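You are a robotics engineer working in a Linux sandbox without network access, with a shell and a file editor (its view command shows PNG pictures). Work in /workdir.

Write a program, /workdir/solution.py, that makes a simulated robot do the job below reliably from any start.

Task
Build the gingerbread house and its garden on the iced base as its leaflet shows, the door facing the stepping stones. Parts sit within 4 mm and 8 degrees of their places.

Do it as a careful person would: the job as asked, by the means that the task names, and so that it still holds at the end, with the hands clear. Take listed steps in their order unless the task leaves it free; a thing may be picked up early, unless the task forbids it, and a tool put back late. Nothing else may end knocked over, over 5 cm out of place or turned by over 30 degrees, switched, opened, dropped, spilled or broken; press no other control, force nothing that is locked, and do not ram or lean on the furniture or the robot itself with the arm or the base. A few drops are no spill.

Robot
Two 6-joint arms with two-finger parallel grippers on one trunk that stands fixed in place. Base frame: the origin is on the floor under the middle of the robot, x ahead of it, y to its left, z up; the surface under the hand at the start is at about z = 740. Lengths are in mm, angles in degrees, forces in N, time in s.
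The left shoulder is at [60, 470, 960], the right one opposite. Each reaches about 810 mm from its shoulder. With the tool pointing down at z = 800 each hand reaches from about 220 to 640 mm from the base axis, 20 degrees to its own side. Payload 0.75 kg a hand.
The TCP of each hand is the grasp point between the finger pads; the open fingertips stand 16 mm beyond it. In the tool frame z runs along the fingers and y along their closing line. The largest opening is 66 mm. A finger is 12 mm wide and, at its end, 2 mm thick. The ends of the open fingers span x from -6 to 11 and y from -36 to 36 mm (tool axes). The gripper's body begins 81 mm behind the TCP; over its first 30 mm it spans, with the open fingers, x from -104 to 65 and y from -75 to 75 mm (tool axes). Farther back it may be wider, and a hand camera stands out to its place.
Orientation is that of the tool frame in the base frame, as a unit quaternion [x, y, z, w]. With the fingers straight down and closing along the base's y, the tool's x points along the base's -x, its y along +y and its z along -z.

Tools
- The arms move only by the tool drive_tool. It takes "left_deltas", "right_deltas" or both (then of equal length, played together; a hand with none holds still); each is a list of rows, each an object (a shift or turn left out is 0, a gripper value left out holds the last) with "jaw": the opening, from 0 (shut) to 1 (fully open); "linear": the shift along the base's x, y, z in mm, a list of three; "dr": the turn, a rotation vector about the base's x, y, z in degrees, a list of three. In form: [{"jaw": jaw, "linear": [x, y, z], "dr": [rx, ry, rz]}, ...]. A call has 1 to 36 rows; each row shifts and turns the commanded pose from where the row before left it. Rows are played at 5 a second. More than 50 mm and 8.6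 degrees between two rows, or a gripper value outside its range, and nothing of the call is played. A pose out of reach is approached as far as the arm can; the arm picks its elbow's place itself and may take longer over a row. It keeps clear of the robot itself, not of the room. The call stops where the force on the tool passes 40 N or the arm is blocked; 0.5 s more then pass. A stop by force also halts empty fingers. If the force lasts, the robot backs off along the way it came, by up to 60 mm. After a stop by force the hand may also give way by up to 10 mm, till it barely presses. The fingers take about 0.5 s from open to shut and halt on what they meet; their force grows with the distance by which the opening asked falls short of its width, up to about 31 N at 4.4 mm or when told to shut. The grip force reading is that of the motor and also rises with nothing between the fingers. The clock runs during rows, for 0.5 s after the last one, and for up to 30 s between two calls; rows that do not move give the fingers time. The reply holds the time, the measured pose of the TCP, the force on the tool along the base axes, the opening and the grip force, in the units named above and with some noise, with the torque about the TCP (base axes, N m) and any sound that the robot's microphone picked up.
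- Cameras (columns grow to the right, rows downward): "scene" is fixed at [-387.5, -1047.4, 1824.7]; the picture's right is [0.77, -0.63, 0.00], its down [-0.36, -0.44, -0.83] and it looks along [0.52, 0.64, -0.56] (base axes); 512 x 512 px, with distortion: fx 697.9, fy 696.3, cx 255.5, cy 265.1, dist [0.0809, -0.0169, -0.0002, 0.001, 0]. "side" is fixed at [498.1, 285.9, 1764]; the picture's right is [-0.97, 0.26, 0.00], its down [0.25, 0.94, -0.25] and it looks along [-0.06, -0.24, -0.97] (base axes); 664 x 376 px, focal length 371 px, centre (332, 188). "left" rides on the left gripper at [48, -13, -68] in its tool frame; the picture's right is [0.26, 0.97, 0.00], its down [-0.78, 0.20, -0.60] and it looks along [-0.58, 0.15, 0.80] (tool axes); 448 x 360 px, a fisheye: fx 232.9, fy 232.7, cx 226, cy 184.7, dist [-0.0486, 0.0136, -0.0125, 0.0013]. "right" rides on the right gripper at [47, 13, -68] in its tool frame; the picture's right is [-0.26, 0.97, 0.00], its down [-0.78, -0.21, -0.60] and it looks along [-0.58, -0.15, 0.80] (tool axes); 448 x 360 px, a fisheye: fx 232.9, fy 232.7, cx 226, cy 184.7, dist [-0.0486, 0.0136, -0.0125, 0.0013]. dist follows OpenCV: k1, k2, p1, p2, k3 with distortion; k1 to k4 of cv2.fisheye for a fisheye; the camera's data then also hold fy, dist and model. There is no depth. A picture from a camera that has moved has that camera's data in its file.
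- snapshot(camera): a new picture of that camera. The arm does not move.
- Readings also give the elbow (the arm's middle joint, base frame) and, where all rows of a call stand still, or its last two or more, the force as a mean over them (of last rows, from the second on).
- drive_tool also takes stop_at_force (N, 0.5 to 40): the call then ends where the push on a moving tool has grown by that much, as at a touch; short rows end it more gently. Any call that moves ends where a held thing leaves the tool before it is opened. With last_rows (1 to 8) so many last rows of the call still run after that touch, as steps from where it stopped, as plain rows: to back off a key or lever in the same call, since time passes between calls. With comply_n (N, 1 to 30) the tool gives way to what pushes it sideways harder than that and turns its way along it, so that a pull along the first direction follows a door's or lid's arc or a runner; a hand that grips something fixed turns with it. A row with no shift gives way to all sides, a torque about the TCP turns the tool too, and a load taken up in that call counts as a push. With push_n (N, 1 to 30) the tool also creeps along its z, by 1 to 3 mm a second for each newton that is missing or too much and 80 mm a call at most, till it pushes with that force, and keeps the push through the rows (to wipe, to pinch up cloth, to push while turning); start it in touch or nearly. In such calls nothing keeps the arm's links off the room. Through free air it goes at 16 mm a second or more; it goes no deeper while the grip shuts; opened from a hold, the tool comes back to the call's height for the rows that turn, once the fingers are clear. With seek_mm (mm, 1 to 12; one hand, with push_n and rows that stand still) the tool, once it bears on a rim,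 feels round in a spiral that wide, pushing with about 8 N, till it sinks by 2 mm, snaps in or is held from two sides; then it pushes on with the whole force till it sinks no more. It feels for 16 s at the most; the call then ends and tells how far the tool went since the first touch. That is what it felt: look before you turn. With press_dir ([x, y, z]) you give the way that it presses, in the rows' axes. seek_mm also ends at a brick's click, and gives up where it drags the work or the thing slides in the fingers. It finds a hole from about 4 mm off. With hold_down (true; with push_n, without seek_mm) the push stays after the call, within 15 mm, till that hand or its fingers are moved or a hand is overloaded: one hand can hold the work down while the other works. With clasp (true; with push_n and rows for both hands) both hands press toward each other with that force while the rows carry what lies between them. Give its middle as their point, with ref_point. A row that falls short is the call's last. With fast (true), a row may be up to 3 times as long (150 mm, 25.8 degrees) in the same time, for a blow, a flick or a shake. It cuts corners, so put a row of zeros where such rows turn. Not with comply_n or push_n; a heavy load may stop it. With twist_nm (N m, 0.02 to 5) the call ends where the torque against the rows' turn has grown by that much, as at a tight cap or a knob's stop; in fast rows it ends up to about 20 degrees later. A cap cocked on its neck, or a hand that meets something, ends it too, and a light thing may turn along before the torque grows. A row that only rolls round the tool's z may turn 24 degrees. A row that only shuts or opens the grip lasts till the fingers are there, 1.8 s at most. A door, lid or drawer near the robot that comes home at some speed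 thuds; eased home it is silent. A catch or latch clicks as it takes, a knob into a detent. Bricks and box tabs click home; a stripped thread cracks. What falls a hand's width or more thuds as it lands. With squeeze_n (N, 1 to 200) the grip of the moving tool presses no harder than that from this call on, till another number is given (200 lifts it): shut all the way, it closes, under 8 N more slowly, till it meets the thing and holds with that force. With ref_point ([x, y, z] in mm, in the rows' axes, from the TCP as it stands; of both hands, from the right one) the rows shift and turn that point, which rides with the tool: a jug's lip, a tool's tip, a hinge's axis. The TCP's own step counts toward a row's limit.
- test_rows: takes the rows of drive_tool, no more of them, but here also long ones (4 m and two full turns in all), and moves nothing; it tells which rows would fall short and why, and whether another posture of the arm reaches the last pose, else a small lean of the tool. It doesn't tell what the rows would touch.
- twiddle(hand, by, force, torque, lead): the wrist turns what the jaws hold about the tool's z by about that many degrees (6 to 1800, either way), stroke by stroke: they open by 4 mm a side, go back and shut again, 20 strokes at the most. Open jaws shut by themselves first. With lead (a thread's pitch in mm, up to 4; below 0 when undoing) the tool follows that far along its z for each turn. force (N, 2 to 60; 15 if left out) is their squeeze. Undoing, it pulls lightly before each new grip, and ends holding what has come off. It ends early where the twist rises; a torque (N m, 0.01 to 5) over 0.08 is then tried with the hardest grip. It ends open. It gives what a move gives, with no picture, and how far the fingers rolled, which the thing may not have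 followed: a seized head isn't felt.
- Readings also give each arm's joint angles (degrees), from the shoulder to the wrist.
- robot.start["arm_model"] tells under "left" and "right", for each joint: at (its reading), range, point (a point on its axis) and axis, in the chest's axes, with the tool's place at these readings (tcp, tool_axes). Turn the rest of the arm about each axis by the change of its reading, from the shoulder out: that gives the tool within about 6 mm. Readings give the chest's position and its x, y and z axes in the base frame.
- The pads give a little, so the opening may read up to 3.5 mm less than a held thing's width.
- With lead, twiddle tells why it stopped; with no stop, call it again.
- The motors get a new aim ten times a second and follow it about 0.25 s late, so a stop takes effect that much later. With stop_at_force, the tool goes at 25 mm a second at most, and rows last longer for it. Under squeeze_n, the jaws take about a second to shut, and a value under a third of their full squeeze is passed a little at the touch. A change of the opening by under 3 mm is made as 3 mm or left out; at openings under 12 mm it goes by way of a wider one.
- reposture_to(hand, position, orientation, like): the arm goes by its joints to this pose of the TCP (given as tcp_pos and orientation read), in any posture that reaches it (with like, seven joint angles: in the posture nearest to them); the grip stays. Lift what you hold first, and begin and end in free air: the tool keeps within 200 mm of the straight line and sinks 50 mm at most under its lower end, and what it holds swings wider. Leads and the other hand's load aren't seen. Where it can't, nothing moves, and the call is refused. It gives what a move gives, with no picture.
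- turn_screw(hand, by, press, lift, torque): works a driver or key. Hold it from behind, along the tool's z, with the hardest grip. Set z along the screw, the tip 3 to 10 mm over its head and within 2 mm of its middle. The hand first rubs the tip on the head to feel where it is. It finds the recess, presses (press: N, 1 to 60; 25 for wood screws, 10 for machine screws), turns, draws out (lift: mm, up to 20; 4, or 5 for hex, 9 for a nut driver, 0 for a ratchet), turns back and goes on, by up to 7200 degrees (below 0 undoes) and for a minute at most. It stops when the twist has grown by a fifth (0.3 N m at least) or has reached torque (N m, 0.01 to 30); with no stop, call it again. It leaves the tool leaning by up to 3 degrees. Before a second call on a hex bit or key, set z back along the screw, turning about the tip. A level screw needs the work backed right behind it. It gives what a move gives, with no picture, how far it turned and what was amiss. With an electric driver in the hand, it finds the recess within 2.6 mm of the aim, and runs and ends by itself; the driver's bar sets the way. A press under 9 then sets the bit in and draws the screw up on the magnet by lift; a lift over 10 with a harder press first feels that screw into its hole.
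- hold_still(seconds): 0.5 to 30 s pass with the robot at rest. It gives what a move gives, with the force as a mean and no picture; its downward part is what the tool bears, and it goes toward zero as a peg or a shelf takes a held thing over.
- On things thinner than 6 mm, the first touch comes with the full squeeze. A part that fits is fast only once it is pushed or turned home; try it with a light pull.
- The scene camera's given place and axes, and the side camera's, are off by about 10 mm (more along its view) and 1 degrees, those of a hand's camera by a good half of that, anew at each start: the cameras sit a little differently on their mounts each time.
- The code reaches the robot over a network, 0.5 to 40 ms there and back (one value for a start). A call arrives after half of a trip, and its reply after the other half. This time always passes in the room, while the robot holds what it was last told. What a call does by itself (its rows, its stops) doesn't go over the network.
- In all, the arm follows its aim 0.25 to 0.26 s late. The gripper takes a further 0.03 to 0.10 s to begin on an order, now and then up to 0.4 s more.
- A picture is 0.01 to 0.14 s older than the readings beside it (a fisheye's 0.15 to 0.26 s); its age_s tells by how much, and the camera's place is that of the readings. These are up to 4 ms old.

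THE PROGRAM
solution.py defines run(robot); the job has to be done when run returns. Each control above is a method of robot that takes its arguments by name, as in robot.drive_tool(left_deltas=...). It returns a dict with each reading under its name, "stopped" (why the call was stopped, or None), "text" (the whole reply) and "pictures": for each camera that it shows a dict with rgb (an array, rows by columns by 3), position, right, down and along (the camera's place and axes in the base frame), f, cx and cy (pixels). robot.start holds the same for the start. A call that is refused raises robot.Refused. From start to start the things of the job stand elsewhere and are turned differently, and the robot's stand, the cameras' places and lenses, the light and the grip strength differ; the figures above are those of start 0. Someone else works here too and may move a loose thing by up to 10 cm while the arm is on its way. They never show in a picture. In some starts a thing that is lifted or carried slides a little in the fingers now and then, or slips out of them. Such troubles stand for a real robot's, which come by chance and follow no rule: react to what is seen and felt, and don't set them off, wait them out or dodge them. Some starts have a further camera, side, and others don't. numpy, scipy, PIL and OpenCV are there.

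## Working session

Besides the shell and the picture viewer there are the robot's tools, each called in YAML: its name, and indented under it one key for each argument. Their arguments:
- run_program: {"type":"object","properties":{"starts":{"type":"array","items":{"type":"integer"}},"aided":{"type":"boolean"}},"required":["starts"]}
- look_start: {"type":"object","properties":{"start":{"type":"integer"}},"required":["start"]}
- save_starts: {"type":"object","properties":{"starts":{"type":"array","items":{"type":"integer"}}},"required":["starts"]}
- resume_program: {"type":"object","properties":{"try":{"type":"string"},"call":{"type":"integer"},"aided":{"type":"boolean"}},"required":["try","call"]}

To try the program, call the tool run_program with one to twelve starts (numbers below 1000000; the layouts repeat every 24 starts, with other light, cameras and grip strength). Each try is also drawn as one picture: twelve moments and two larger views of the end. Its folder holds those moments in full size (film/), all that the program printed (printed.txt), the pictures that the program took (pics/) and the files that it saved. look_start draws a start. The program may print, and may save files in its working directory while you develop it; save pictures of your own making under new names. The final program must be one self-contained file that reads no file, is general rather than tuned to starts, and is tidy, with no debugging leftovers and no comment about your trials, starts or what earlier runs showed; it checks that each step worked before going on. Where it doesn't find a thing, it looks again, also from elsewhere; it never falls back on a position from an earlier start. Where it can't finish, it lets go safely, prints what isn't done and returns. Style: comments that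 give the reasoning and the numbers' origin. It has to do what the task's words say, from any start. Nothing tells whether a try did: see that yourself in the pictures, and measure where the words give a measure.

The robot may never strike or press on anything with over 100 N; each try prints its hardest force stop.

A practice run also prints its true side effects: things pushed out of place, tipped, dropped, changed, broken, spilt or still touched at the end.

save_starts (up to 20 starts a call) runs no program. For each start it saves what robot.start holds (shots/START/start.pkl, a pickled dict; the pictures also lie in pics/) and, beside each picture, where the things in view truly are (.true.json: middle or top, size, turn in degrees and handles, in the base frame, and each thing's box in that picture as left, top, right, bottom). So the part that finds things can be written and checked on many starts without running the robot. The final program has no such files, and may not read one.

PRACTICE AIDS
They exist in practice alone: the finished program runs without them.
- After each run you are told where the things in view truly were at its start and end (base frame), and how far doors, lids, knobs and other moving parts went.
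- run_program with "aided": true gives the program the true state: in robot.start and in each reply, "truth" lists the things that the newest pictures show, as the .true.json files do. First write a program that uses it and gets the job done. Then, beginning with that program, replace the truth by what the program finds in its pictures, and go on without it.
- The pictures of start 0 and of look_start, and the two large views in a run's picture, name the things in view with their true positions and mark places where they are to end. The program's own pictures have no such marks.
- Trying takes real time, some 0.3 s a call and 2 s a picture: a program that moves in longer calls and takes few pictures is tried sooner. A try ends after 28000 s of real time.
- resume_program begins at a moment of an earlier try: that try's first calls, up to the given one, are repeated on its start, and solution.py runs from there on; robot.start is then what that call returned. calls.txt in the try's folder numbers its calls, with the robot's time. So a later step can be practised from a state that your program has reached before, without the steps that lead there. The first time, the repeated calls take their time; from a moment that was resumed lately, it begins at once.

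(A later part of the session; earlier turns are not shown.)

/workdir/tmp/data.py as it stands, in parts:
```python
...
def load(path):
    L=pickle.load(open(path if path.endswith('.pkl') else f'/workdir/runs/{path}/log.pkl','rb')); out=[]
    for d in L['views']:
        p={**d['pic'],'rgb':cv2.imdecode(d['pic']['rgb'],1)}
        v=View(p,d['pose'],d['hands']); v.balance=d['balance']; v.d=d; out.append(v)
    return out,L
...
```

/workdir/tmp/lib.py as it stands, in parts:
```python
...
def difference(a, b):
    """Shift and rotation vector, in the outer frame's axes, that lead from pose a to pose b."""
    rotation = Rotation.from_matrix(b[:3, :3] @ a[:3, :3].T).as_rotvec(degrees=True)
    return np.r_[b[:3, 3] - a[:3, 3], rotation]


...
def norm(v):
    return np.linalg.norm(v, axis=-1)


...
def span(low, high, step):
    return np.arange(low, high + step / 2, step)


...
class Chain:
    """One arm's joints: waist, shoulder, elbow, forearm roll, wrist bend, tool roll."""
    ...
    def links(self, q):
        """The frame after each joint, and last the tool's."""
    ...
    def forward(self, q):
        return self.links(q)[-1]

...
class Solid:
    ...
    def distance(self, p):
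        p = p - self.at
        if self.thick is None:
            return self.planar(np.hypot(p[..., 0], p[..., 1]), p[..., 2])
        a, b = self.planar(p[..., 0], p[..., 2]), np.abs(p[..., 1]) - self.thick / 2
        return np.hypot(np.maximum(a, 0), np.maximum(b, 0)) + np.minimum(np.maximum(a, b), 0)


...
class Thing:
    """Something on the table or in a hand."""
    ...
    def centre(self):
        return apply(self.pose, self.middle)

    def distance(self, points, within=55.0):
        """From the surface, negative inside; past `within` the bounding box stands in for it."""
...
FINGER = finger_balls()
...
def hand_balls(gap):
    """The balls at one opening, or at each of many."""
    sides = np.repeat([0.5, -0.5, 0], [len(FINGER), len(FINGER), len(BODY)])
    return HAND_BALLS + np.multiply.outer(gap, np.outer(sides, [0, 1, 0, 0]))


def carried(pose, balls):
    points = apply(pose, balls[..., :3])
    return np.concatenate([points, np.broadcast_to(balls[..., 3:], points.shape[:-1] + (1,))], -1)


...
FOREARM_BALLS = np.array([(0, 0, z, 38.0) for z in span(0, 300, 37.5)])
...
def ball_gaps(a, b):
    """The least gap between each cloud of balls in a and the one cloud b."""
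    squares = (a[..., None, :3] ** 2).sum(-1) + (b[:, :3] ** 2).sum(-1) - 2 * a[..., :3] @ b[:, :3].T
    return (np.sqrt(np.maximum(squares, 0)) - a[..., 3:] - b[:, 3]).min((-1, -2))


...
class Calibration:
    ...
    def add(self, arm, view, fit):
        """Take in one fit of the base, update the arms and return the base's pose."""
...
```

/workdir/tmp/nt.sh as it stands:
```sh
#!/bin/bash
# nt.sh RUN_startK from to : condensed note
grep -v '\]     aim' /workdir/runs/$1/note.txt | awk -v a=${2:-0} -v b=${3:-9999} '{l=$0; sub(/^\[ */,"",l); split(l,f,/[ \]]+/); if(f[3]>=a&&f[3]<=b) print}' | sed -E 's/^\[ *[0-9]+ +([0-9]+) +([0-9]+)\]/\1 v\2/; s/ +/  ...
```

```bash
cd /workdir; ls runs/025_start3; sed -n 262,272p runs/025_start3/calls.txt | cut -c1-300; cat tmp/mv.py; python3 tmp/mv.py 025_start3 1.5 12 | cut -c1-200
```

```text
calls.txt
film
film.png
log.pkl
note.txt
pics
printed.txt
solution.py
262 432.8 s drive_tool
263 433.5 s drive_tool
264 433.6 s snapshot
265 434.3 s drive_tool
266 434.3 s snapshot
267 436.4 s drive_tool
268 438.4 s drive_tool
269 439.1 s drive_tool
270 439.1 s snapshot
271 439.9 s drive_tool
272 439.9 s snapshot
from data import *
import sys
np.set_printoptions(precision=1,suppress=True,linewidth=190)
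L=pickle.load(open(f'/workdir/runs/{sys.argv[1]}/log.pkl','rb')); M=L['moves']
th=float(sys.argv[2]); n=0
for i,(name,q0,g,q,trim,last,k) in enumerate(M):
    e=q-g
    if np.abs(e).max()>th:
        n+=1
        if n<int(sys.argv[3]): print(i,name[0],k,'goal',g,'err',e,'trim',trim, 'xyz',Chain(name).forward(g)[:3,3])
print(n,len(M))
63 l 9 goal [ 30.7   4.5 133.7 -43.1  21.4  53.6] err [-0.2  0.1  0.3  1.2 -0.1 -1.5] trim [ 0.1  0.  -0.1 -0.2  0.1  0.2] xyz [401.3 325.1 856.6]
99 l 5 goal [ 54.3  45.   70.    6.9  56.9 143.6] err [-0.4 -1.1  2.5  1.6 -2.9 -1.7] trim [-0.  -0.  -0.5 -0.1  0.4  0.3] xyz [367.7   8.1 806.1]
100 l 6 goal [ 53.9  42.5  71.9   8.3  55.9 142.2] err [-0.2 -1.1  1.9  1.2 -2.5 -1.5] trim [-0.  -0.  -0.5 -0.1  0.4  0.3] xyz [367.4   8.6 821.5]
101 l 3 goal [ 53.7  41.1  74.2   9.3  53.  141.6] err [-0.3 -1.   2.4  1.8 -2.6 -1.8] trim [ 0.   0.1 -0.7 -0.2  0.5  0.4] xyz [367.6   7.9 824.8]
102 l 5 goal [ 53.7  41.9  74.6   9.4  51.8 141.4] err [-0.3 -1.1  2.1  1.3 -2.3 -1.5] trim [ 0.1  0.3 -0.8 -0.4  0.7  0.6] xyz [367.6   7.9 815.8]
103 l 1 goal [ 53.7  41.9  74.6   9.4  51.8 141.4] err [-0.2 -0.7  1.9  1.5 -2.2 -1.7] trim [ 0.2  0.4 -1.  -0.5  0.8  0.7] xyz [367.6   7.9 815.8]
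104 l 1 goal [ 53.7  41.9  74.6   9.4  51.8 141.4] err [-0.1 -0.6  1.8  1.  -2.  -1.1] trim [ 0.2  0.5 -1.1 -0.7  1.   0.9] xyz [367.6   7.9 815.8]
105 l 1 goal [ 53.7  41.9  74.6   9.4  51.8 141.4] err [-0.1 -0.4  1.5  1.1 -1.8 -1.3] trim [ 0.2  0.6 -1.3 -0.8  1.1  1. ] xyz [367.6   7.9 815.8]
106 l 5 goal [ 53.7  42.6  74.8   9.5  50.9 141.2] err [-0.1 -0.   1.2  0.9 -1.9 -1. ] trim [ 0.2  0.6 -1.3 -0.8  1.1  1. ] xyz [367.6   7.9 808.8]
107 l 5 goal [ 53.4  41.8  76.2   9.8  50.3 140.6] err [-0.  -0.7  1.7  1.  -2.2 -1. ] trim [ 0.2  0.6 -1.3 -0.8  1.1  1. ] xyz [367.6  12.4 809.2]
108 l 5 goal [ 54.5  44.8  70.6   6.   56.2 144.2] err [-0.5 -1.7  4.3  2.5 -5.3 -2.5] trim [ 0.2  0.6 -1.3 -0.8  1.1  1. ] xyz [367.8   8.4 805.8]
251 934
```

```bash
cd /workdir; cp -r src src_v3; cat > solution.py <<'E'
def run(robot):
    print(robot.start['text'][:1500])
    print([k for k in robot.start])
E
```

```text
(no output)
```

resume_program:
  try: "025_start3"
  call: 268
  aided: true

```text
start 3: the program ran to its end; ended at 438 s after 0 calls; force stops 0; side effects: house wall2 is still touched; picture: runs/026_start3/film.png
truly, at the start (base frame, mm): iced base middle [449.0, 77.0, 749.0], turned 180.0 degrees; side wall middle [467.0, 318.0, 775.0], turned -89.0 degrees; footed tree half middle [384.0, 361.0, 779.0], turned -89.0 degrees; pointed tree half middle [386.0, 271.0, 782.0], turned -89.0 degrees; side wall middle [508.0, 319.0, 775.0], turned -89.0 degrees; footed tree half middle [427.0, 272.0, 779.0], turned -89.0 degrees; pointed tree half middle [425.0, 362.0, 782.0], turned -89.0 degrees; door gable middle [590.0, 321.0, 791.0], turned -89.0 degrees; window gable middle [549.0, 320.0, 791.0], turned -89.0 degrees; chocolate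 fence middle [342.0, 381.0, 764.0], turned -89.0 degrees; chocolate fence middle [344.0, 315.0, 764.0], turned -89.0 degrees; chocolate fence middle [345.0, 249.0, 764.0], turned -89.0 degrees; lollipop middle [361.0, -136.0, 747.0], turned 164.0 degrees; roof panel middle [554.0, -166.0, 755.0], turned 14.0 degrees; lollipop middle [281.0, -287.0, 747.0], turned 37.0 degrees; roof panel middle [731.0, -183.0, 755.0], turned -8.0 degrees
truly, at the end (base frame, mm): iced base middle [374.0, 24.0, 749.0], turned -178.0 degrees; side wall middle [452.0, -1.0, 779.0], turned -87.0 degrees; footed tree half middle [384.0, 361.0, 779.0], turned -89.0 degrees; pointed tree half middle [386.0, 271.0, 782.0], turned -89.0 degrees; side wall middle [367.0, -3.0, 785.0], turned -88.0 degrees; footed tree half middle [427.0, 272.0, 779.0], turned -89.0 degrees; pointed tree half middle [425.0, 362.0, 782.0], turned -89.0 degrees; door gable middle [590.0, 321.0, 791.0], turned -89.0 degrees; window gable middle [549.0, 320.0, 791.0], turned -89.0 degrees; chocolate fence middle [342.0, 381.0, 764.0], turned -89.0 degrees; chocolate fence middle [344.0, 315.0, 764.0], turned -89.0 degrees; chocolate fence middle [345.0, 249.0, 764.0], turned -89.0 degrees; lollipop middle [361.0, -136.0, 747.0], turned 164.0 degrees; roof panel middle [554.0, -166.0, 755.0], turned 14.0 degrees; lollipop middle [281.0, -287.0, 747.0], turned 37.0 degrees; roof panel middle [731.0, -183.0, 755.0], turned -8.0 degrees
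t: 438.4
left_tcp_pos: [366.6, 3.7, 810.1]
left_orientation: [0.729, -0.673, 0.079, 0.096]
left_contact_force: [-3.3, 2.9, -2.3]
left_wrist_torque: [-0.17, -0.21, 0.05]
left_finger_gap: 5.1
left_grip_force: 23.4
left_joint angles: [53.4, 43.6, 0.0, 72.7, 11.4, 53.2, 141.9]
left_elbow: [208.8, 269.0, 1136.0]
right_tcp_pos: [277.9, 2.9, 901.3]
right_orientation: [-0.171, 0.947, -0.059, 0.265]
right_contact_force: [1.0, -0.8, -0.5]
right_wrist_torque: [0.01, -0.07, 0.03]
right_finger_gap: 65.9
right_grip_force: 0.1
right_joint angles: [76.6, 32.5, 0.0, 78.9, -34.1, 66.2, 69.6]
right_elbow: [109.0, -264.1, 1181.0]
left joints allow a turn about the tool's z of: [310.0, -30.0]
chest position: [0.0, -0.1, 960.0]
chest axes: [[1.0, 0.0, 0.0], [0.0, 1.0, 0.0], [0.0, 0.0, 1.0]]
['stopped', 'text', 't', 'left_tcp_pos', 'left_orientation', 'left_contact_force', 'left_wrist_torque', 'left_finger_gap', 'left_grip_force', 'left_joint angles', 'left_elbow', 'right_tcp_pos', 'right_orientation', 'right_contact_force', 'right_wrist_torque', 'right_finger_gap', 'right_grip_force', 'right_joint angles', 'right_elbow', "left joints allow a turn about the tool's z of", 'chest position', 'chest axes', 'truth', 'pictures', 'arm_model']
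```

```bash
cd /workdir; cat > tmp/mv2.py <<'E'
from data import *
import sys
np.set_printoptions(precision=1,suppress=True,linewidth=190)
L=pickle.load(open(f'/workdir/runs/{sys.argv[1]}/log.pkl','rb')); M=L['moves']
for i in range(int(sys.argv[2]),int(sys.argv[3])):
    name,q0,g,q,trim,last,k=M[i]; C=Chain(name)
    print(i,name[0],k,'xyz',C.forward(g)[:3,3],'err',q-g,'cart',difference(C.forward(g),C.forward(q)))
E
cd tmp; python3 mv2.py 025_start3 90 102; cd ..; tmp/nt.sh 025_start3 58 66; grep -n "aim" runs/025_start3/note.txt | sed -n 8,20p
```

```text
90 l 14 xyz [368.6   5.9 881.2] err [ 0.2  0.1 -0.3 -0.1  0.2 -0.1] cart [-0.9 -1.2  0.2  0.1 -0.1 -0.3]
91 l 6 xyz [367.2   5.3 822. ] err [-0.1 -0.1  0.3 -0.  -0.  -0.2] cart [-0.2  1.5 -0.9  0.2  0.1 -0.1]
92 r 12 xyz [274.1   4.5 896.9] err [-0.1 -0.1  0.2 -0.  -0.1 -0.1] cart [ 0.8 -0.8  0.1 -0.  -0.   0.1]
93 l 3 xyz [368.1   7.4 825. ] err [ 0.1  0.1  0.5 -0.  -0.5 -0. ] cart [-1.   0.7 -3.3  0.1 -0.  -0. ]
94 l 5 xyz [368.1   7.4 816. ] err [ 0.1  0.   0.3  0.2 -0.2 -0.3] cart [-1.7  0.1 -1.6  0.   0.1 -0.3]
95 l 1 xyz [368.1   7.4 816. ] err [-0.   0.   0.2  0.1 -0.   0. ] cart [-0.8  1.1 -1.4  0.2  0.2  0.1]
96 l 1 xyz [368.1   7.4 816. ] err [-0.1  0.   0.3  0.1 -0.4 -0.1] cart [ 0.3  0.3 -1.1 -0.1 -0.   0.1]
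97 l 5 xyz [368.1   7.4 809. ] err [-0.   0.1  0.  -0.1 -0.1  0.2] cart [ 0.4  0.3 -1.1  0.1 -0.1  0.2]
98 l 5 xyz [367.6  12.2 809.5] err [ 0.1  0.3 -0.3  0.1 -0.2 -0.1] cart [-0.2 -1.7 -1.9 -0.1 -0.1 -0.2]
99 l 5 xyz [367.7   8.1 806.1] err [-0.4 -1.1  2.5  1.6 -2.9 -1.7] cart [-0.3  0.5 -0.1 -2.  -0.2 -0.3]
100 l 6 xyz [367.4   8.6 821.5] err [-0.2 -1.1  1.9  1.2 -2.5 -1.5] cart [-0.3 -1.4  2.1 -1.9 -0.6 -0.4]
101 l 3 xyz [367.6   7.9 824.8] err [-0.3 -1.   2.4  1.8 -2.6 -1.8] cart [-1.7  0.8 -0.4 -1.8 -0.1 -0.3]
354 v58 gauge v1 try1 m0.55 n44 [-1 -1.7 -5.2 3.5 0.5 1.4] 
361 v60 gauge v2 try0 m0.78 n178 [1.5 -0.4 1.9 0.9 -0.2 0.3] 
361 v60 lower wall left tilt 20 slack 17
370 v62 gauge v2 try0 m0.76 n164 [-0.1 -0.3 0.1 1.3 -0.1 0.6] AT [-0.6 -0.6 6.8 -0.6 3.8 -0]
376 v64 gauge v2 try0 m0.80 n147 [0.7 -0.2 -0.5 -0.3 0 0.2] AT [0.9 1.4 6 1.6 -0 -0.2]
379 v66 gauge v2 try0 m0.75 n141 [-0.7 -0.3 0.2 -0.1 -0.5 0.1] AT [-0.1 -0.8 -0.2 -0.1 -0.3 -0]
42:[ 605  429  74]     aim [-2.4  0.  16. ] err [ 0.2  1.9 -1.6  0.1 -0.  -0.3]
43:[ 609  433  74]     aim [-2.4  0.   9. ] err [ 0.3 -0.5 -1.1 -0.1 -0.1  0.2]
45:[ 615  436  76]     aim [2.1 0.  9. ] err [-1.8  0.2 -1.8 -0.1  0.1 -0.2]
46:[ 618  438  76]     aim [ 2. -0.  5.] err [-1.4  0.2  0.1 -0.1  2.  -0.3]
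49:[ 626  444  78]     aim [-2.1  0.2 25. ] err [-0.7  1.7 -0.  -0.   1.8 -0.3]
50:[ 629  446  78]     aim [-2.1  0.2 16. ] err [-0.5  0.4  1.9 -0.2  1.6 -0.2]
51:[ 636  451  78]     aim [-2.1  0.2  9. ] err [-0.9  0.8 -4.3 -0.1  0.9 -0.2]
53:[ 643  455  80]     aim [2.4 0.2 9. ] err [-1.7  1.5 -0.4 -0.3  1.3 -0.2]
54:[ 646  457  80]     aim [2.2 0.2 5. ] err [-1.8  1.  -2.5 -0.3  3.2 -0.3]
56:[ 653  460  82]     aim [ 0.2  0.2 -2. ] err [-3.5  0.   2.7 -0.5  3.5 -0.1]
68:[ 735  525  92]     aim [-0.  0. 63.] err [-7.1  0.1  3.4 -0.1  4.7  0.3]
69:[ 737  527  92]     aim [-0.  0. 54.] err [-5.2 -2.3 -6.2 -0.9  4.  -0.1]
70:[ 745  532  92]     aim [-0.  0. 47.] err [-9.5 -2.6  0.1 -0.4  4.1  0.7]
```

```bash
cd /workdir/tmp; cat > mv3.py <<'E'
from data import *
import sys
np.set_printoptions(precision=1,suppress=True,linewidth=190)
for k in (0,1,2,3,4,5,6,7,8,9,13,16):
    M=pickle.load(open(f'/workdir/runs/025_start{k}/log.pkl','rb'))['moves']
    for side in ('left','right'):
        C=Chain(side); E=np.array([np.r_[difference(C.forward(m[2]),C.forward(m[3])),m[6],i] for i,m in enumerate(M) if m[0]==side])
        p,r=norm(E[:,:3]),norm(E[:,3:6]); big=E[:,6]>8
        s=''.join('.' if x<.6 else ':' if x<1 else str(min(int(x),9)) for x in r)
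        import re
        s=re.sub(r'\.{6,}',lambda m:'(%d)'%len(m.group()),s)
        print(k,side[0],'long moves pos',np.percentile(p[big],[50,90,99]),'rot',np.percentile(r[big],[50,90,99]),s[:100])
E
python3 mv3.py
```

```text
0 l long moves pos [2.4 5.2 8.5] rot [0.4 0.6 1.1] (38):(18):(40):.....1::::222.111:(18):(52):.....:(14)1.1(6):(7)1(9):(6):(8):(19):(12):.:..1..:.::::.
0 r long moves pos [ 3.2  4.7 11.8] rot [0.4 0.7 1.3] .:(29):(6):.:(35):.:(11):(17):(6)::(11):.:(18)12(6):....:.....2:(16):(7):(25):
1 l long moves pos [2.2 5.  7. ] rot [0.4 0.6 0.7] (21):..1:..:.....:(9)::(17):(36):(33):(28):(20):(12):..
1 r long moves pos [2.1 3.9 7.3] rot [0.3 0.5 0.7] (13):(39):(34):..:(6):(6):(19):.....:(7):(11)
2 l long moves pos [2.  3.5 5.6] rot [0.3 0.5 0.6] (28):(26):(11)
2 r long moves pos [2.1 3.9 7.5] rot [0.3 0.5 0.8] (35):(21):(7):(11):(18):..
3 l long moves pos [  2.8 168.9 370. ] rot [  0.5  58.  141.5] (34):(32)2211111:133335333333223222225444443444433333353333332323222222212112121111111:1:1:::.:::(7)
3 r long moves pos [3.  5.3 8. ] rot [0.4 0.6 0.9] (11):(30):(22):(23):..:(26)::(6)::(7):...1(15):....:(11):(6):(12):.:(12)1..:..:..:...
4 l long moves pos [  2.6   6.2 129.7] rot [ 0.4  0.7 55.2] ..:(44)99999999:123.1:(15):(73):(15):(11):(7):....:(15):(7):...:.....:.
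4 r long moves pos [2.8 5.8 8.6] rot [0.4 0.6 0.9] (14):(30):(20)::.:(11)::(15)1(8):.....::(11):...:(10):
5 l long moves pos [2.5 4.2 5.2] rot [0.4 0.7 0.9] (40):....:..:(32):...:..:(25):(10)1:::(7)::.....:..::...:(7):.:..::(12)::(7)
5 r long moves pos [2.7 4.3 5.8] rot [0.3 0.6 0.7] .:(18):(6):(24):(11):(13):(8):(13):...:.:(22):(13):(6):..:.....:.:(13):..
6 l long moves pos [276.5 591.4 682. ] rot [ 66.  119.4 168.1] (9):(17):.::199999999999999999999999999999999999999999999999999999999999999999999999999999.99
6 r long moves pos [299.4 587.3 729.8] rot [ 70.1 166.  170.6] ...:(17)99999999999999999999999999999999999999999999999999999999999999999999999999999999999999999999
7 l long moves pos [ 2.4  4.7 10. ] rot [0.4 0.7 1. ] (36)::(63):(35):(11):...:.:(34):...::(6)::.:..:...:::..::.::(6)1(8):..:.....:::.::.....:....:.1..:..
7 r long moves pos [ 2.3  4.6 13.2] rot [0.3 0.6 1. ] (11):(43):(44):....::(43):(18):....:(13):....:(6):(10):(10):(6)1.....1.:(12)
8 l long moves pos [2.8 4.5 6.7] rot [0.4 0.6 0.7] ..:(52):...:::(8):(14):....:(33)::(14):(10)::(27):(29):(12):(23)
8 r long moves pos [ 2.5  5.2 10. ] rot [0.3 0.6 0.8] .....:(21):(7):(51):(24):(26):(10):(7):(6):(22):(7):....::(11):(8):.....:...::(10):(12)
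9 l long moves pos [  3.5 411.4 604.3] rot [  0.7 114.7 167.2] :(32):(42):(7):(31):(14)::....:..:.:(11):(33):.....:...::...:....:(6)::.....1(7):....:.....:.....1(7
9 r long moves pos [ 4.8  9.4 26.8] rot [1.5 2.1 7.3] (20)76776666766667666511.1....:211111...:..11111:.:::..1:11111111111111::.:..111:(6)1111111111::1::1
13 l long moves pos [2.2 3.6 4.1] rot [0.4 0.7 0.9] (28)::.:...:.:...:(39):(30):::...:.:.:.....:.:::..
13 r long moves pos [259.8 755.8 823.7] rot [ 48.  131.4 171.2] ...:(32)::.:.1...1::.1.::..:1:::111:...1:1:1..:..:11111:1:..:111:1:1:..:111:1:1.:1:....:.::1111.:199
16 l long moves pos [1.9 3.2 7.2] rot [0.2 0.4 0.7] :(10)::....:(34):(23)
16 r long moves pos [2.3 3.8 7.5] rot [0.4 0.6 0.8] (16):(39):(11):....:...:(6)::..:(13):(12):(7):(16)
```

```bash
cd /workdir/tmp; cat > mv4.py <<'E'
from data import *
import sys
np.set_printoptions(precision=0,suppress=True,linewidth=190)
for k,side in ((3,'left'),(4,'left'),(6,'left'),(6,'right'),(9,'left'),(9,'right'),(13,'right')):
    M=[m for m in pickle.load(open(f'/workdir/runs/025_start{k}/log.pkl','rb'))['moves'] if m[0]==side]; C=Chain(side)
    E=np.array([difference(C.forward(m[2]),C.forward(m[3])) for m in M]); i=np.argmax((norm(E[:,3:])>6))
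    print(k,side,i)
    for j in (i-1,i,i+1):
        m=M[j]; print('  n',m[6],'from',m[1],'to',m[2],C.forward(m[2])[:3,3],'got',m[3],'cart',E[j])
E
python3 mv4.py
```

```text
3 left 534
  n 8 from [14. 24. 84. 18. 96. 28.] to [ 14.  50.  34.  14. 106.  31.] [565. 298. 949.] got [ 13.  63.  11.  18. 119.  35.] cart [ 2. -4. -7. -2.  5. -0.]
  n 17 from [ 13.  62.  12.  18. 119.  35.] to [ 61. -26. 151. -36.  46.  70.] [240. 323. 911.] got [ 13.  62.  12.  18. 119.  35.] cart [327. -29.  31. -15.  49.  27.]
  n 31 from [ 13.  62.  12.  18. 119.  35.] to [ 64. -15. 156. -84.  49. -64.] [298. 318. 918.] got [ 14.  59.  17.  16. 117.  34.] cart [ 266.  -21.   26.   46.   11. -144.]
4 left 47
  n 17 from [ 68.  22.  96. -17.  46.  89.] to [ 41.  15. 133. 124.  30.  -4.] [330. 124. 859.] got [ 41.  16. 130. 121.  29.  -1.] cart [14. -6.  3.  0. -0.  0.]
  n 29 from [ 41.  16. 130. 122.  29.  -1.] to [ 44.  60.  28.  14. 107. -91.] [413.  60. 883.] got [ 44.  70.  12.  23. 112. -81.] cart [ -6. -23. -12.  -3.   5.   8.]
  n 11 from [ 44.  69.  13.  23. 111. -81.] to [  62.   37.   83.    0.   60. -114.] [286.  38. 814.] got [ 45.  68.  16.  26. 107. -77.] cart [114. -20.  61.   2.  28.  48.]
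6 left 32
  n 19 from [53. 24. 93. -9. 45. 71.] to [ 40.  15. 135. 144.  29.   6.] [364. 144. 866.] got [ 34.  21. 123. 126.  26.  21.] cart [59. -8. -3.  1.  1. -0.]
  n 37 from [ 34.  21. 123. 126.  26.  21.] to [  38.   55.   35.   13.   95. -126.] [476.  92. 889.] got [ 34.  69.  14.  44.  93. -69.] cart [  9. -76.  15. -11.  32.  54.]
  n 14 from [ 34.  69.  14.  44.  93. -69.] to [ 35. -11. 114.  -0.  77.   0.] [ 300.  300. 1000.] got [ 63.  -7. 114. -35.  70.  95.] cart [  8. -71.   6.  -6. -34.  54.]
6 right 21
  n 12 from [  66.   29.   80.  -15.   64. -122.] to [ 65. -24. 149. -16.  63. -61.] [ 171. -353.  893.] got [ 64. -25. 149. -16.  63. -62.] cart [ 2.  1.  3.  1. -0.  0.]
  n 7 from [ 64. -25. 149. -16.  63. -62.] to [ 22. -48. 163. -24.  71. -73.] [ 155. -514.  893.] got [ 61. -27. 150. -17.  64. -63.] cart [ 22. 149.   5.   7.   3.  28.]
  n 11 from [ 61. -27. 150. -17.  64. -63.] to [  39.   19.   97.  -24.   54. -112.] [ 462. -228.  913.] got [  46.   37.   63.  -13.   66. -142.] cart [ 24. 139.   2.  -1.   6.  28.]
9 left 268
  n 36 from [  9.  15. 118.  72.  80.  75.] to [105. -18. 150. -71.  69.  79.] [181. 234. 972.] got [105. -19. 150. -70.  70.  79.] cart [-2.  2. -1.  0.  0.  0.]
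  n 43 from [105. -19. 150. -70.  70.  79.] to [   7.   31.  147.   94.   95. -155.] [262. 245. 904.] got [ 59.   3. 135. -35.  69.  36.] cart [ -3. 100. -27. 122.  -3.  43.]
  n 22 from [ 59.   3. 135. -35.  69.  36.] to [  12.   30.  147.   99.   94. -154.] [261. 224. 906.] got [ 60.  19. 128. -35.  86.  41.] cart [ -7. 138. -35. 146.  -4.  49.]
9 right 20
  n 7 from [  42.   -4.  129.  -22.   56. -111.] to [ 70. -32. 154. -21.  68. -86.] [ 163. -380.  903.] got [ 70. -32. 153. -21.  68. -86.] cart [-1.  1.  1.  1.  0.  0.]
  n 3 from [ 70. -32. 154. -21.  68. -86.] to [ 79. -37. 157. -18.  64. -77.] [ 136. -366.  894.] got [ 71. -33. 154. -20.  68. -85.] cart [ 24. -12.   8.  -7.  -0.   0.]
  n 3 from [ 71. -33. 154. -20.  68. -85.] to [ 67. -38. 146. -18.  79. -94.] [ 163. -378.  952.] got [  61.  -34.  143.  -21.   82. -100.] cart [ 22. -12.   7.  -7.   0.   0.]
13 right 126
  n 14 from [ 34.  -9. 112.  -1.  77.  -1.] to [38. 51. 36. 25. 88. 82.] [476. -45. 939.] got [37. 61. 18. 25. 96. 86.] cart [ 13.   2. -14.  -1.   1.   0.]
  n 11 from [37. 61. 18. 25. 96. 86.] to [ 55.  47.  43.  21. 104.  43.] [294. -12. 938.] got [37. 62. 15. 25. 98. 86.] cart [195. -31.   2.   2.  -2. -60.]
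  n 11 from [37. 62. 14. 25. 98. 86.] to [ 28.  50.  38.  14.  71. 131.] [ 606. -131.  938.] got [37. 62. 13. 25. 98. 88.] cart [-110.   87.    3.   -1.   -3.   58.]
```

```bash
cd /workdir/tmp; cat > mv5.py <<'E'
from data import *
import sys
np.set_printoptions(precision=0,suppress=True,linewidth=190)
def gaps(C,q,gap=66):
    F=C.links(q); b=carried(F[-1],hand_balls(gap))
    ax=(norm((b[...,:2]-C.shoulder[:2]))-b[...,3]).min(-1)
    up=carried(F[1],np.array([(0,0,z,0.) for z in span(0,300,20)]))
    return ax,ball_gaps(b,up),(b[...,0]-b[...,3]).min(-1)
A=[]
for k in (0,1,2,3,4,5,6,7,8,9,13,16):
    for m in pickle.load(open(f'/workdir/runs/025_start{k}/log.pkl','rb'))['moves']:
        C=Chain(m[0]); e=difference(C.forward(m[2]),C.forward(m[3]))
        if norm(e[:3])<8 and norm(e[3:])<1.2: A.append(gaps(C,m[3]))
A=np.array(A); print(np.sort(A,0)[:12].T, np.percentile(A,[1,5],axis=0))
for s,q in (('right',[61,-27,150,-17,64,-63]),('right',[71,-33,154,-20,68,-85])): print(gaps(Chain(s),np.array(q,float)))
a,b=np.array([105,-19,150,-70,70,79.]),np.array([7,31,147,94,95,-155.])
print(np.array([gaps(Chain('left'),a+(b-a)*t) for t in np.linspace(0,1,11)]).T)
E
python3 mv5.py
```

```text
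[[ 55.  65.  68.  76.  83.  87.  90.  91.  92. 104. 104. 110.]
 [ 75.  76.  83.  95.  95.  96. 105. 105. 105. 112. 119. 121.]
 [-19.  30.  30.  51.  54.  62.  65.  68.  69.  71.  74.  81.]] [[163. 173. 121.]
 [229. 246. 166.]]
(np.float64(83.50839426635461), np.float64(88.59930722285397), np.float64(74.5045819084431))
(np.float64(61.201584341469015), np.float64(71.08256206741056), np.float64(26.73460533678282))
[[151. 133. 101.  75.  42.  47.  81. 100. 133. 160. 178.]
 [166. 133. 101.  81.  73.  73.  83. 107. 138. 151. 176.]
 [-18.  12.  45.  56.  47.  21.   7.  24.  68. 138. 195.]]
```

```bash
cd /workdir/tmp; cat > mv6.py <<'E'
from data import *
import sys
np.set_printoptions(precision=1,suppress=True,linewidth=190)
def balls(C,q):
    F=C.links(q); return np.vstack([carried(F[-1],hand_balls(30)),carried(F[2],FOREARM_BALLS)])
n=2*len(FINGER); names=['fing']*n+['rail']*7+['mot1','mot2','mot3','hou1','hou2','hou3','cam','cam','cam2']+['fore%d'%i for i in range(9)]
rows=[]
for k in (0,1,2,3,4,5,6,7,8,9,13,16):
    Q={}; last={}
    for i,m in enumerate(pickle.load(open(f'/workdir/runs/025_start{k}/log.pkl','rb'))['moves']):
        C=Chain(m[0]); Q[m[0]]=m[3]; e=difference(C.forward(m[2]),C.forward(m[3])); r=norm(e[3:]); prev=last.get(m[0],0); last[m[0]]=r
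        if len(Q)<2 or prev>.9: continue
        o='left' if m[0]=='right' else 'right'; a,b=balls(C,m[3]),balls(Chain(o),Q[o])
        G=norm(a[:,None,:3]-b[:,:3])-a[:,None,3]-b[:,3]; G[:n,:n]=999; u,v=np.unravel_index(G.argmin(),G.shape)
        rows.append((G.min(),k,i,m[0][0],r,names[u],names[v],m[6]))
print('abnormal'); 
for x in rows:
    if x[4]>1.3: print('gap %.0f start %d move %d %s rot %.1f %s %s n%d'%x)
print('nearest'); seen=set()
for x in sorted(rows)[:400]:
    if (x[1],x[5],x[6]) not in seen and len(seen)<22: seen.add((x[1],x[5],x[6])); print('gap %.0f start %d move %d %s rot %.1f %s %s n%d'%x)
E
python3 mv6.py
```

```text
abnormal
gap 452 start 0 move 225 l rot 1.6 rail cam n7
gap 166 start 0 move 338 r rot 1.7 rail fing n7
gap 61 start 0 move 373 r rot 2.0 rail fing n8
gap 56 start 0 move 432 l rot 1.3 cam fing n8
gap 12 start 3 move 99 l rot 2.0 rail fing n5
gap 438 start 3 move 228 l rot 4.8 hou2 hou3 n26
gap 439 start 3 move 327 l rot 5.0 hou2 hou3 n25
gap 440 start 3 move 428 l rot 5.2 hou2 hou3 n25
gap 438 start 3 move 531 l rot 5.3 hou2 hou3 n26
gap 297 start 3 move 593 l rot 2.4 hou3 fing n14
gap 179 start 3 move 838 l rot 1.7 fing cam n18
gap 270 start 4 move 72 l rot 9.9 hou3 cam n29
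gap 638 start 6 move 33 r rot 29.1 rail rail n7
gap 682 start 6 move 281 l rot 116.2 fing fore0 n32
gap 158 start 7 move 433 r rot 1.3 hou3 hou2 n31
gap 529 start 9 move 32 r rot 7.2 rail rail n3
gap 736 start 9 move 80 r rot 2.0 cam cam n7
gap 307 start 9 move 96 r rot 1.6 rail cam n12
gap 349 start 9 move 112 r rot 1.3 rail cam n11
gap 222 start 9 move 223 r rot 1.8 fore8 rail n30
gap 35 start 9 move 263 r rot 2.1 rail hou2 n40
gap 11 start 9 move 477 l rot 129.6 hou2 fing n43
gap 417 start 9 move 492 r rot 1.5 rail fore8 n23
gap 52 start 13 move 76 r rot 1.7 cam fing n53
gap 16 start 13 move 83 r rot 1.4 rail fing n9
gap 53 start 13 move 104 r rot 1.9 cam fing n53
gap 65 start 13 move 125 r rot 1.5 cam fing n9
gap 52 start 13 move 132 r rot 1.8 cam fing n53
gap 17 start 13 move 139 r rot 1.5 rail fing n9
gap 18 start 13 move 232 r rot 1.4 fing cam n8
gap 250 start 13 move 238 r rot 1.6 cam rail n14
nearest
gap 6 start 7 move 143 l rot 0.3 cam hou3 n10
gap 11 start 8 move 290 r rot 0.5 cam hou3 n22
gap 11 start 9 move 477 l rot 129.6 hou2 fing n43
gap 12 start 9 move 152 l rot 0.1 rail fing n6
gap 12 start 3 move 99 l rot 2.0 rail fing n5
gap 16 start 13 move 111 r rot 1.3 rail fing n9
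gap 17 start 13 move 138 r rot 0.8 cam fing n1
gap 18 start 8 move 266 r rot 0.2 cam cam n6
gap 18 start 13 move 232 r rot 1.4 fing cam n8
gap 19 start 9 move 424 l rot 1.0 cam fing n9
gap 20 start 0 move 188 r rot 0.3 cam fing n6
gap 21 start 8 move 169 l rot 0.1 rail fing n7
gap 21 start 8 move 293 r rot 0.3 cam fing n6
gap 21 start 3 move 745 r rot 0.3 hou3 cam n5
gap 21 start 4 move 11 l rot 0.3 fing hou2 n14
gap 21 start 8 move 294 l rot 0.5 fing cam n1
gap 22 start 0 move 51 r rot 0.6 hou2 hou2 n17
gap 22 start 7 move 197 r rot 0.2 cam fing n3
gap 22 start 3 move 92 r rot 0.1 hou3 fore7 n12
gap 22 start 0 move 242 l rot 0.1 rail fing n5
gap 22 start 8 move 6 r rot 0.4 rail hou3 n10
gap 22 start 7 move 304 l rot 0.3 fing cam n11
```

```bash
cd /workdir; grep -m4 -B1 -A1 reposture runs/025_start3/calls.txt; tmp/nt.sh 025_start8 172 206; cat tmp/zm.py tmp/tt.py tmp/th.py
```

```text
1 4.0 s reposture_to
2 6.5 s drive_tool
3 7.2 s reposture_to
4 9.8 s drive_tool
--
1705 2247.9 s snapshot
1706 2250.4 s reposture_to
1707 2254.5 s drive_tool
938 v173 gauge v2 try0 m0.61 n82 [-0.1 1 -0.6 0.1 0.8 0.1] AT [0.2 0.7 0.9 -0.2 -0.6 -0.5]
944 v175 verify SEATED footed tree [408 -161 782]m0.73 n141 [-0 1.3 0.2 0.5 -0.5 -1.3]
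950 v176 inspect footed tree [318 224 780]m0.57 n77 [0 0 0.2 0.4 0 -0.5]
956 v177 pregrasp m0.57 n69 [0.5 -0.2 0.1 -4.2 -0 0.5]
964 v177 closed 4.6/6 force 28.5 [0.1 -0.5 -0.6 0.1 0.2 0.1]
967 v178 gauge v1 try2 m0.57 n56 [1.7 -0.9 -2.6 -1.3 0 0.1] 
967 v178 pick True footed tree [320 224 803] left tilt 22 gap 4.6 slack 40
980 v180 gauge v2 try0 m0.57 n127 [0.5 0.2 1.1 -0.4 -1.1 -0.8] 
988 v180 pregrasp m0.56 n126 [0.5 0.3 1.1 -0.3 -1.1 -0.8]
996 v180 closed 3.0/6 force 32.5 [0.4 -0.3 -0.2 -0.1 -0.2 -0]
1001 v180 hand_over [514 -42 865]
1005 v181 sight_base m0.40 n109 [0.8 -1.9 -0] | m0.39 n106 [-0 -0 -0.1]
1005 v181 gauge v1 try1 m0.50 n52 [-0.5 -1.2 9 -0 -3.3 -1.6] 
1015 v183 gauge v2 try0 m0.56 n134 [1.9 -0.5 -7.2 0.2 3.6 -1.3] 
1015 v183 lower footed tree right tilt 54 slack 39
1024 v185 gauge v2 try0 m0.47 n124 [-1.1 1 0.3 1.7 0.1 -1.2] AT [-2.1 -0.6 7.4 1.3 15.3 1]
1030 v187 gauge v2 try0 m0.45 n123 [-0.4 0.9 -0.2 2.3 0.2 -1.1] AT [0.2 1.4 3.6 0.6 -0.1 0.7]
1034 v189 gauge v2 try1 m0.55 n119 [1 0.1 -0.6 1.1 -0 -1.6] AT [0.6 0.6 1 -1 -0.4 -0.6]
1040 v191 verify SEATED footed tree [333 -162 782]m0.59 n143 [0.8 0.5 0.5 0.8 -0.4 0.4]
1046 v192 inspect pointed tree [361 225 784]m0.89 n65 [0.1 0.4 0.6 -8.7 -1 -0.1]
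1051 v193 pregrasp m0.59 n61 [2.3 -0.3 -0.3 -0.4 0.4 -0.1]
1060 v193 closed 4.2/6 force 29.2 [0.5 -0 0.4 0 -0.2 -0.1]
1063 v194 gauge v1 try0 m0.66 n48 [-1.5 -0.3 1.6 -0.7 -1.1 0.4] 
1063 v194 pick True pointed tree [362 223 804] left tilt 32 gap 4.2 slack 27
1075 v196 gauge v2 try0 m0.66 n125 [-1.9 -0.4 -2 -1 1.3 -0.1] 
1080 v196 pregrasp m0.66 n125 [-1.9 -0.4 -2 -1 1.3 -0.1]
1088 v196 closed 3.0/6 force 31.9 [-0.2 0.3 0.6 -0 0.1 -0]
1093 v196 hand_over [537 -26 866]
1103 v197 gauge v1 try0 m0.60 n56 [1.1 -1 -0.7 1.5 -1.2 0.6] 
1111 v199 gauge v2 try0 m0.66 n142 [0.7 -0.9 2.2 -0.3 -2.9 0.1] 
1111 v199 lower pointed tree right tilt 31 slack 32
1118 v201 gauge v2 try0 m0.66 n143 [0 -0.7 -0.2 -0.2 -0.1 -0.3] AT [-0.8 0.3 53.3 -0.1 -0 0.2]
1122 v203 gauge v2 try0 m0.58 n120 [-0.1 -0.4 0.8 0.4 0.4 -0.3] AT [-0.1 -0.4 22.8 0.3 -0.3 0.4]
1126 v205 sight_base m0.75 n71 [-0.3 -0.1 -0] | m0.87 n21 [-0 0 -0.1] | m0.64 n55 [-0.1 -0.1 -0.1]
1126 v205 gauge v2 try0 m0.58 n113 [-0.9 1 0.6 -1.1 -0.2 -0.6] AT [1.7 1.1 -0.2 -0.9 -0.3 -0.4]
"zm.py RUN zoom radius x,y,z(base frame)|held|kind views.. : raw and overlaid close-ups"
from sv import *
V,L=load(sys.argv[1]); k=float(sys.argv[2]); r=int(sys.argv[3]); what=sys.argv[4]; top=[];bot=[]
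for i in map(int,sys.argv[5:]):
    v=V[i]; T=[(Thing(a,p),h) for a,p,_,h in v.d['things']]
    if what=='held': P=([t.centre for t,h in T if h] or [apply(v.pose@inverse(v.d['mount']),[0,0,45])])[0]
    elif ',' in what: P=apply([t.pose for t,h in T if t.kind=='base'][0],[float(a) for a in what.split(',')])
    else: P=min([t.centre for t,h in T if t.kind.replace(' ','_')==what],key=lambda c:angle_between(c-v.eye,v.pose[:3,2]))
    im=cv2.resize(bgr(v),None,fx=k,fy=k,interpolation=cv2.INTER_CUBIC)
    top.append(label(crop(v,im,P,k,r),'%d %s'%(i,v.d['arm']))); bot.append(crop(v,overlay(v,k),P,k,r))
n=max(1,1400//(2*r)); ims=[]
for j in range(0,len(top),n):
    a,b=top[j:j+n],bot[j:j+n]; pad=[top[0]*0]*(min(n,len(top))-len(a)); ims+=a+pad+b+pad
sheet(ims,min(n,len(top)))
"tt.py RUN word [from to]: changes in the truth"
from data import *
import sys
L=pickle.load(open(f'/workdir/runs/{sys.argv[1]}/log.pkl','rb')); last={}
a,b=(map(int,sys.argv[3:5]) if len(sys.argv)>3 else (0,9999))
for i,v in enumerate(L['views']):
    if not a<=i<=b: continue
    now=[(tuple(int(c) for c in t['centre']),int(t['yaw']),t['name'][:7]) for t in v['truth'] or [] if sys.argv[2] in t['name']]
    new=[n for n in now if n not in last]
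    for n in now: last[n]=1
    if new: print(i,'t%.0f'%v['t'],v['arm'][0],new)
"th.py RUN view : believed things"
from data import *
import sys
V,L=load(sys.argv[1])
for i in map(int,sys.argv[2:]):
    print('view',i)
    for k,p,s,h in V[i].d['things']:
        t=Thing(k,p); print('  %-13s'%k,t.centre.round(),'yaw %.0f'%yaw_of(p),'tilt %.0f'%angle_between(p[:3,2],Z),'S'*s,'H'*h)
```

```bash
cd /workdir/tmp; python3 tt.py 025_start8 tree 170 215; python3 zm.py 025_start8 3 170 90,20,55 198 199 201 203 205 2>&1 | tail -3
```

```text
170 t934 l [((320, 227, 779), -87, 'footed '), ((314, 137, 782), -87, 'pointed'), ((415, -158, 783), -89, 'footed '), ((362, 229, 782), -87, 'pointed')]
171 t937 r [((415, -157, 782), -89, 'footed ')]
177 t967 l [((320, 227, 801), -88, 'footed ')]
178 t975 l [((521, -21, 862), 75, 'footed ')]
179 t980 r [((521, -21, 861), 75, 'footed ')]
180 t1005 r [((337, -155, 935), 91, 'footed ')]
181 t1014 r [((341, -164, 810), 90, 'footed ')]
183 t1023 r [((340, -151, 788), 90, 'footed ')]
185 t1029 r [((338, -157, 786), 89, 'footed ')]
186 t1030 l [((337, -157, 786), 89, 'footed ')]
187 t1033 r [((338, -157, 782), 88, 'footed ')]
188 t1034 l [((338, -157, 782), 89, 'footed ')]
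189 t1040 r [((339, -157, 783), 88, 'footed ')]
193 t1063 l [((362, 227, 805), -87, 'pointed')]
194 t1070 l [((522, -1, 875), 116, 'pointed')]
196 t1103 r [((417, -155, 937), 1, 'pointed')]
197 t1110 r [((417, -156, 860), 0, 'pointed')]
199 t1117 r [((413, -158, 847), 0, 'pointed')]
200 t1118 l [((339, -157, 782), 88, 'footed ')]
201 t1122 r [((415, -158, 782), -90, 'footed '), ((414, -159, 817), 0, 'pointed')]
202 t1122 l [((414, -158, 817), 0, 'pointed')]
203 t1126 r [((326, -157, 780), 91, 'footed '), ((416, -156, 795), 0, 'pointed')]
205 t1133 r [((326, -157, 781), 91, 'footed '), ((416, -155, 795), 0, 'pointed')]
209 t1165 r [((313, 137, 801), -87, 'pointed')]
210 t1171 r [((337, -158, 938), 1, 'pointed')]
211 t1178 r [((337, -157, 864), 0, 'pointed')]
213 t1185 r [((339, -158, 847), 1, 'pointed')]
215 t1190 r [((325, -157, 779), 90, 'footed '), ((337, -157, 821), 1, 'pointed')]
```

View /workdir/tmp/a.png

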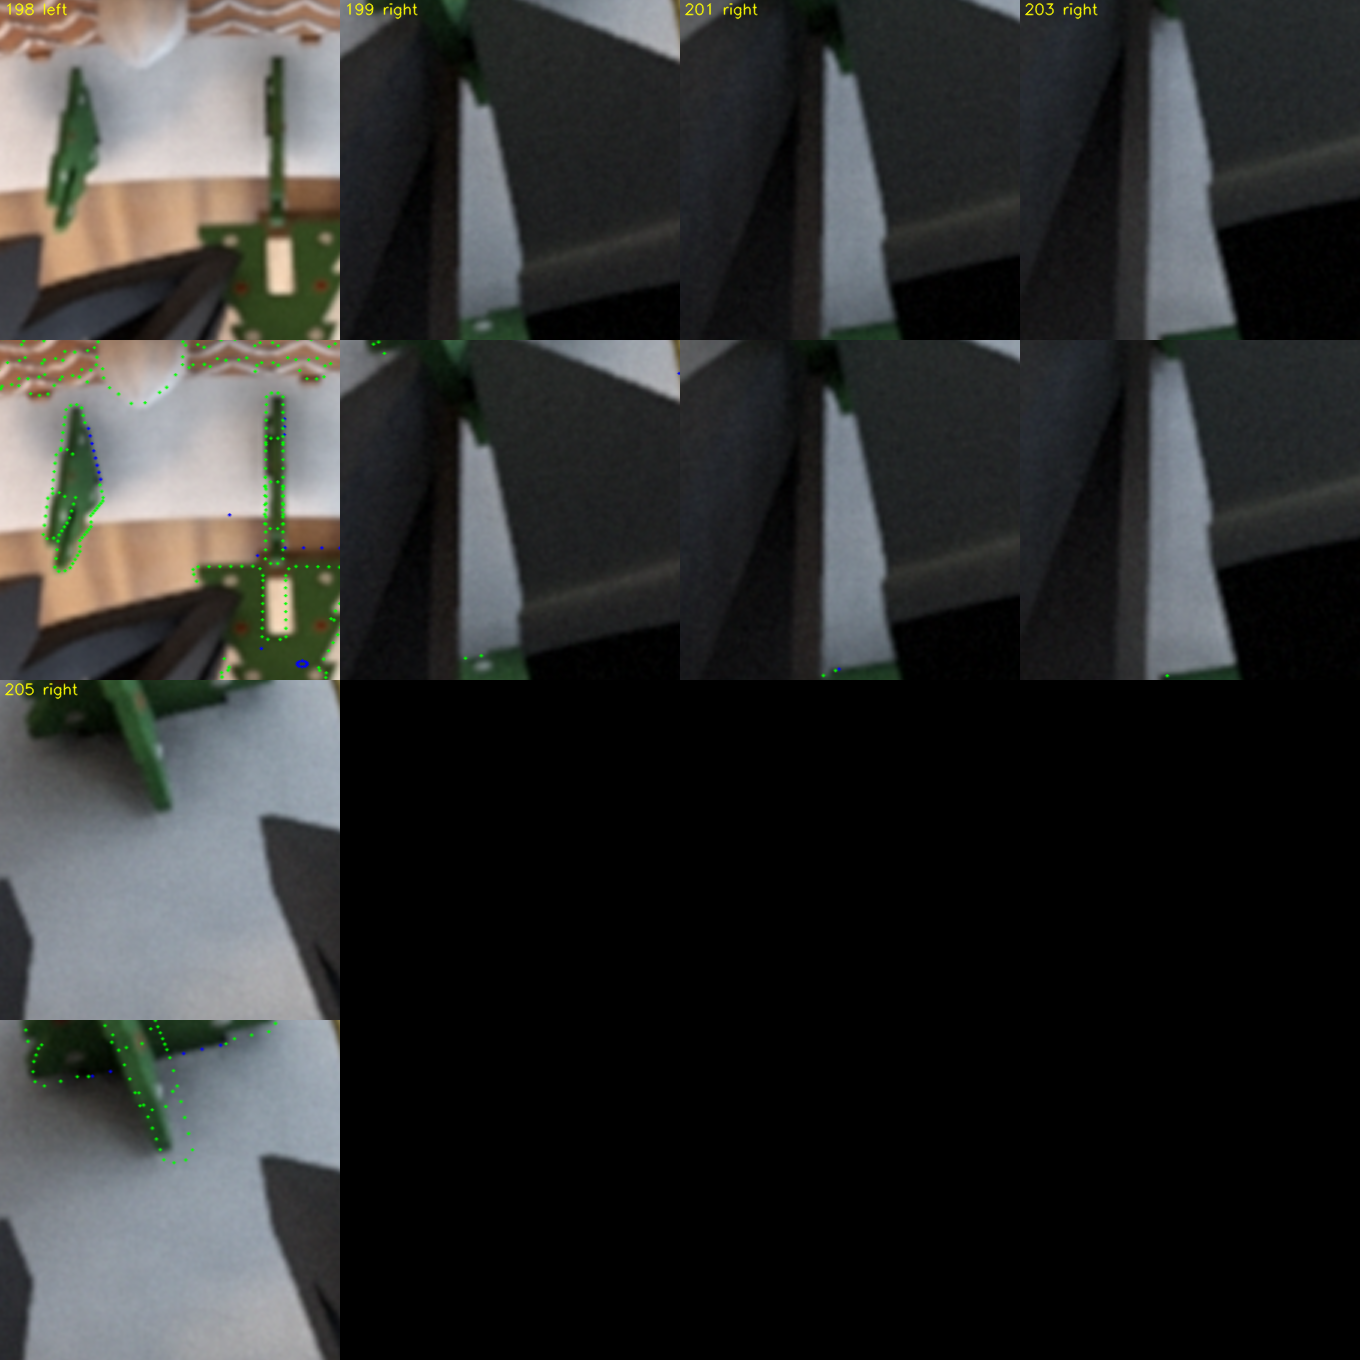

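```bash
cd /workdir/tmp; cat > gp.py <<'E'
"gp.py RUN views: gaps of both hands to things"
from data import *
import sys
V,L=load(sys.argv[1]); n=2*len(FINGER); names=['fing']*n+['rail']*7+['mot1','mot2','mot3','hou1','hou2','hou3','cam','cam','cam2']+['fore%d'%i for i in range(9)]
for i in map(int,sys.argv[2:]):
    d=V[i].d; C=Chain(d['arm']); F=C.links(d['reading']+d['zero']); b=np.vstack([carried(F[-1],hand_balls(66 if not any(h for *_,h in d['things']) else 10)),carried(F[2],FOREARM_BALLS)])
    out=[]
    for k,p,s,h in d['things']:
        t=Thing(k,p); g=t.distance(b[:,:3])-b[:,3]
        if g.min()<40 and not h: out.append('%s%s %.0f %s'%(k,t.centre.round().astype(int),g.min(),names[g.argmin()]))
    print(i,d['arm'],F[-1][:3,3].round(),'z',F[-1][:3,2].round(2),'x',F[-1][:3,0].round(2),out)
E
python3 gp.py 025_start8 200 201 202 203 204 205 206; python3 zm.py 025_start8 3 170 90,-18,45 200 202 204 206 2>&1 | tail -3
```

```text
200 left [406. -71. 938.] z [ 0.   -0.48 -0.88] x [ 0.25  0.85 -0.46] []
201 right [ 382. -164.  804.] z [ 0.56  0.   -0.83] x [ 0.83 -0.    0.56] ['base[351 -73 749] 32 fing', 'footed tree[ 408 -163  782] 8 fing', 'footed tree[ 333 -163  782] 14 fing', 'door gable[339 -38 803] 34 rail', 'roof[379 -76 834] 35 rail']
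202 left [406. -71. 938.] z [ 0.   -0.48 -0.88] x [ 0.25  0.85 -0.46] []
203 right [ 384. -161.  782.] z [ 0.56  0.   -0.83] x [ 0.83 -0.01  0.56] ['base[351 -73 749] 10 fing', 'footed tree[ 408 -163  782] 6 fing', 'footed tree[ 333 -163  782] 1 fing', 'door gable[339 -38 803] 30 fing', 'wall[379 -80 779] 36 rail', 'roof[379 -76 834] 26 rail']
204 left [406. -71. 939.] z [ 0.   -0.48 -0.88] x [ 0.25  0.85 -0.46] []
205 right [ 354. -160.  822.] z [ 0.56  0.01 -0.83] x [ 0.83 -0.01  0.56] ['pointed tree[ 408 -163  795] 39 fing', 'footed tree[ 333 -163  782] 26 fing', 'door gable[339 -38 803] 25 fing', 'wall[379 -80 779] 37 fing', 'roof[379 -76 834] 24 fing']
206 left [406. -71. 940.] z [ 0.   -0.48 -0.88] x [ 0.25  0.85 -0.46] []
```

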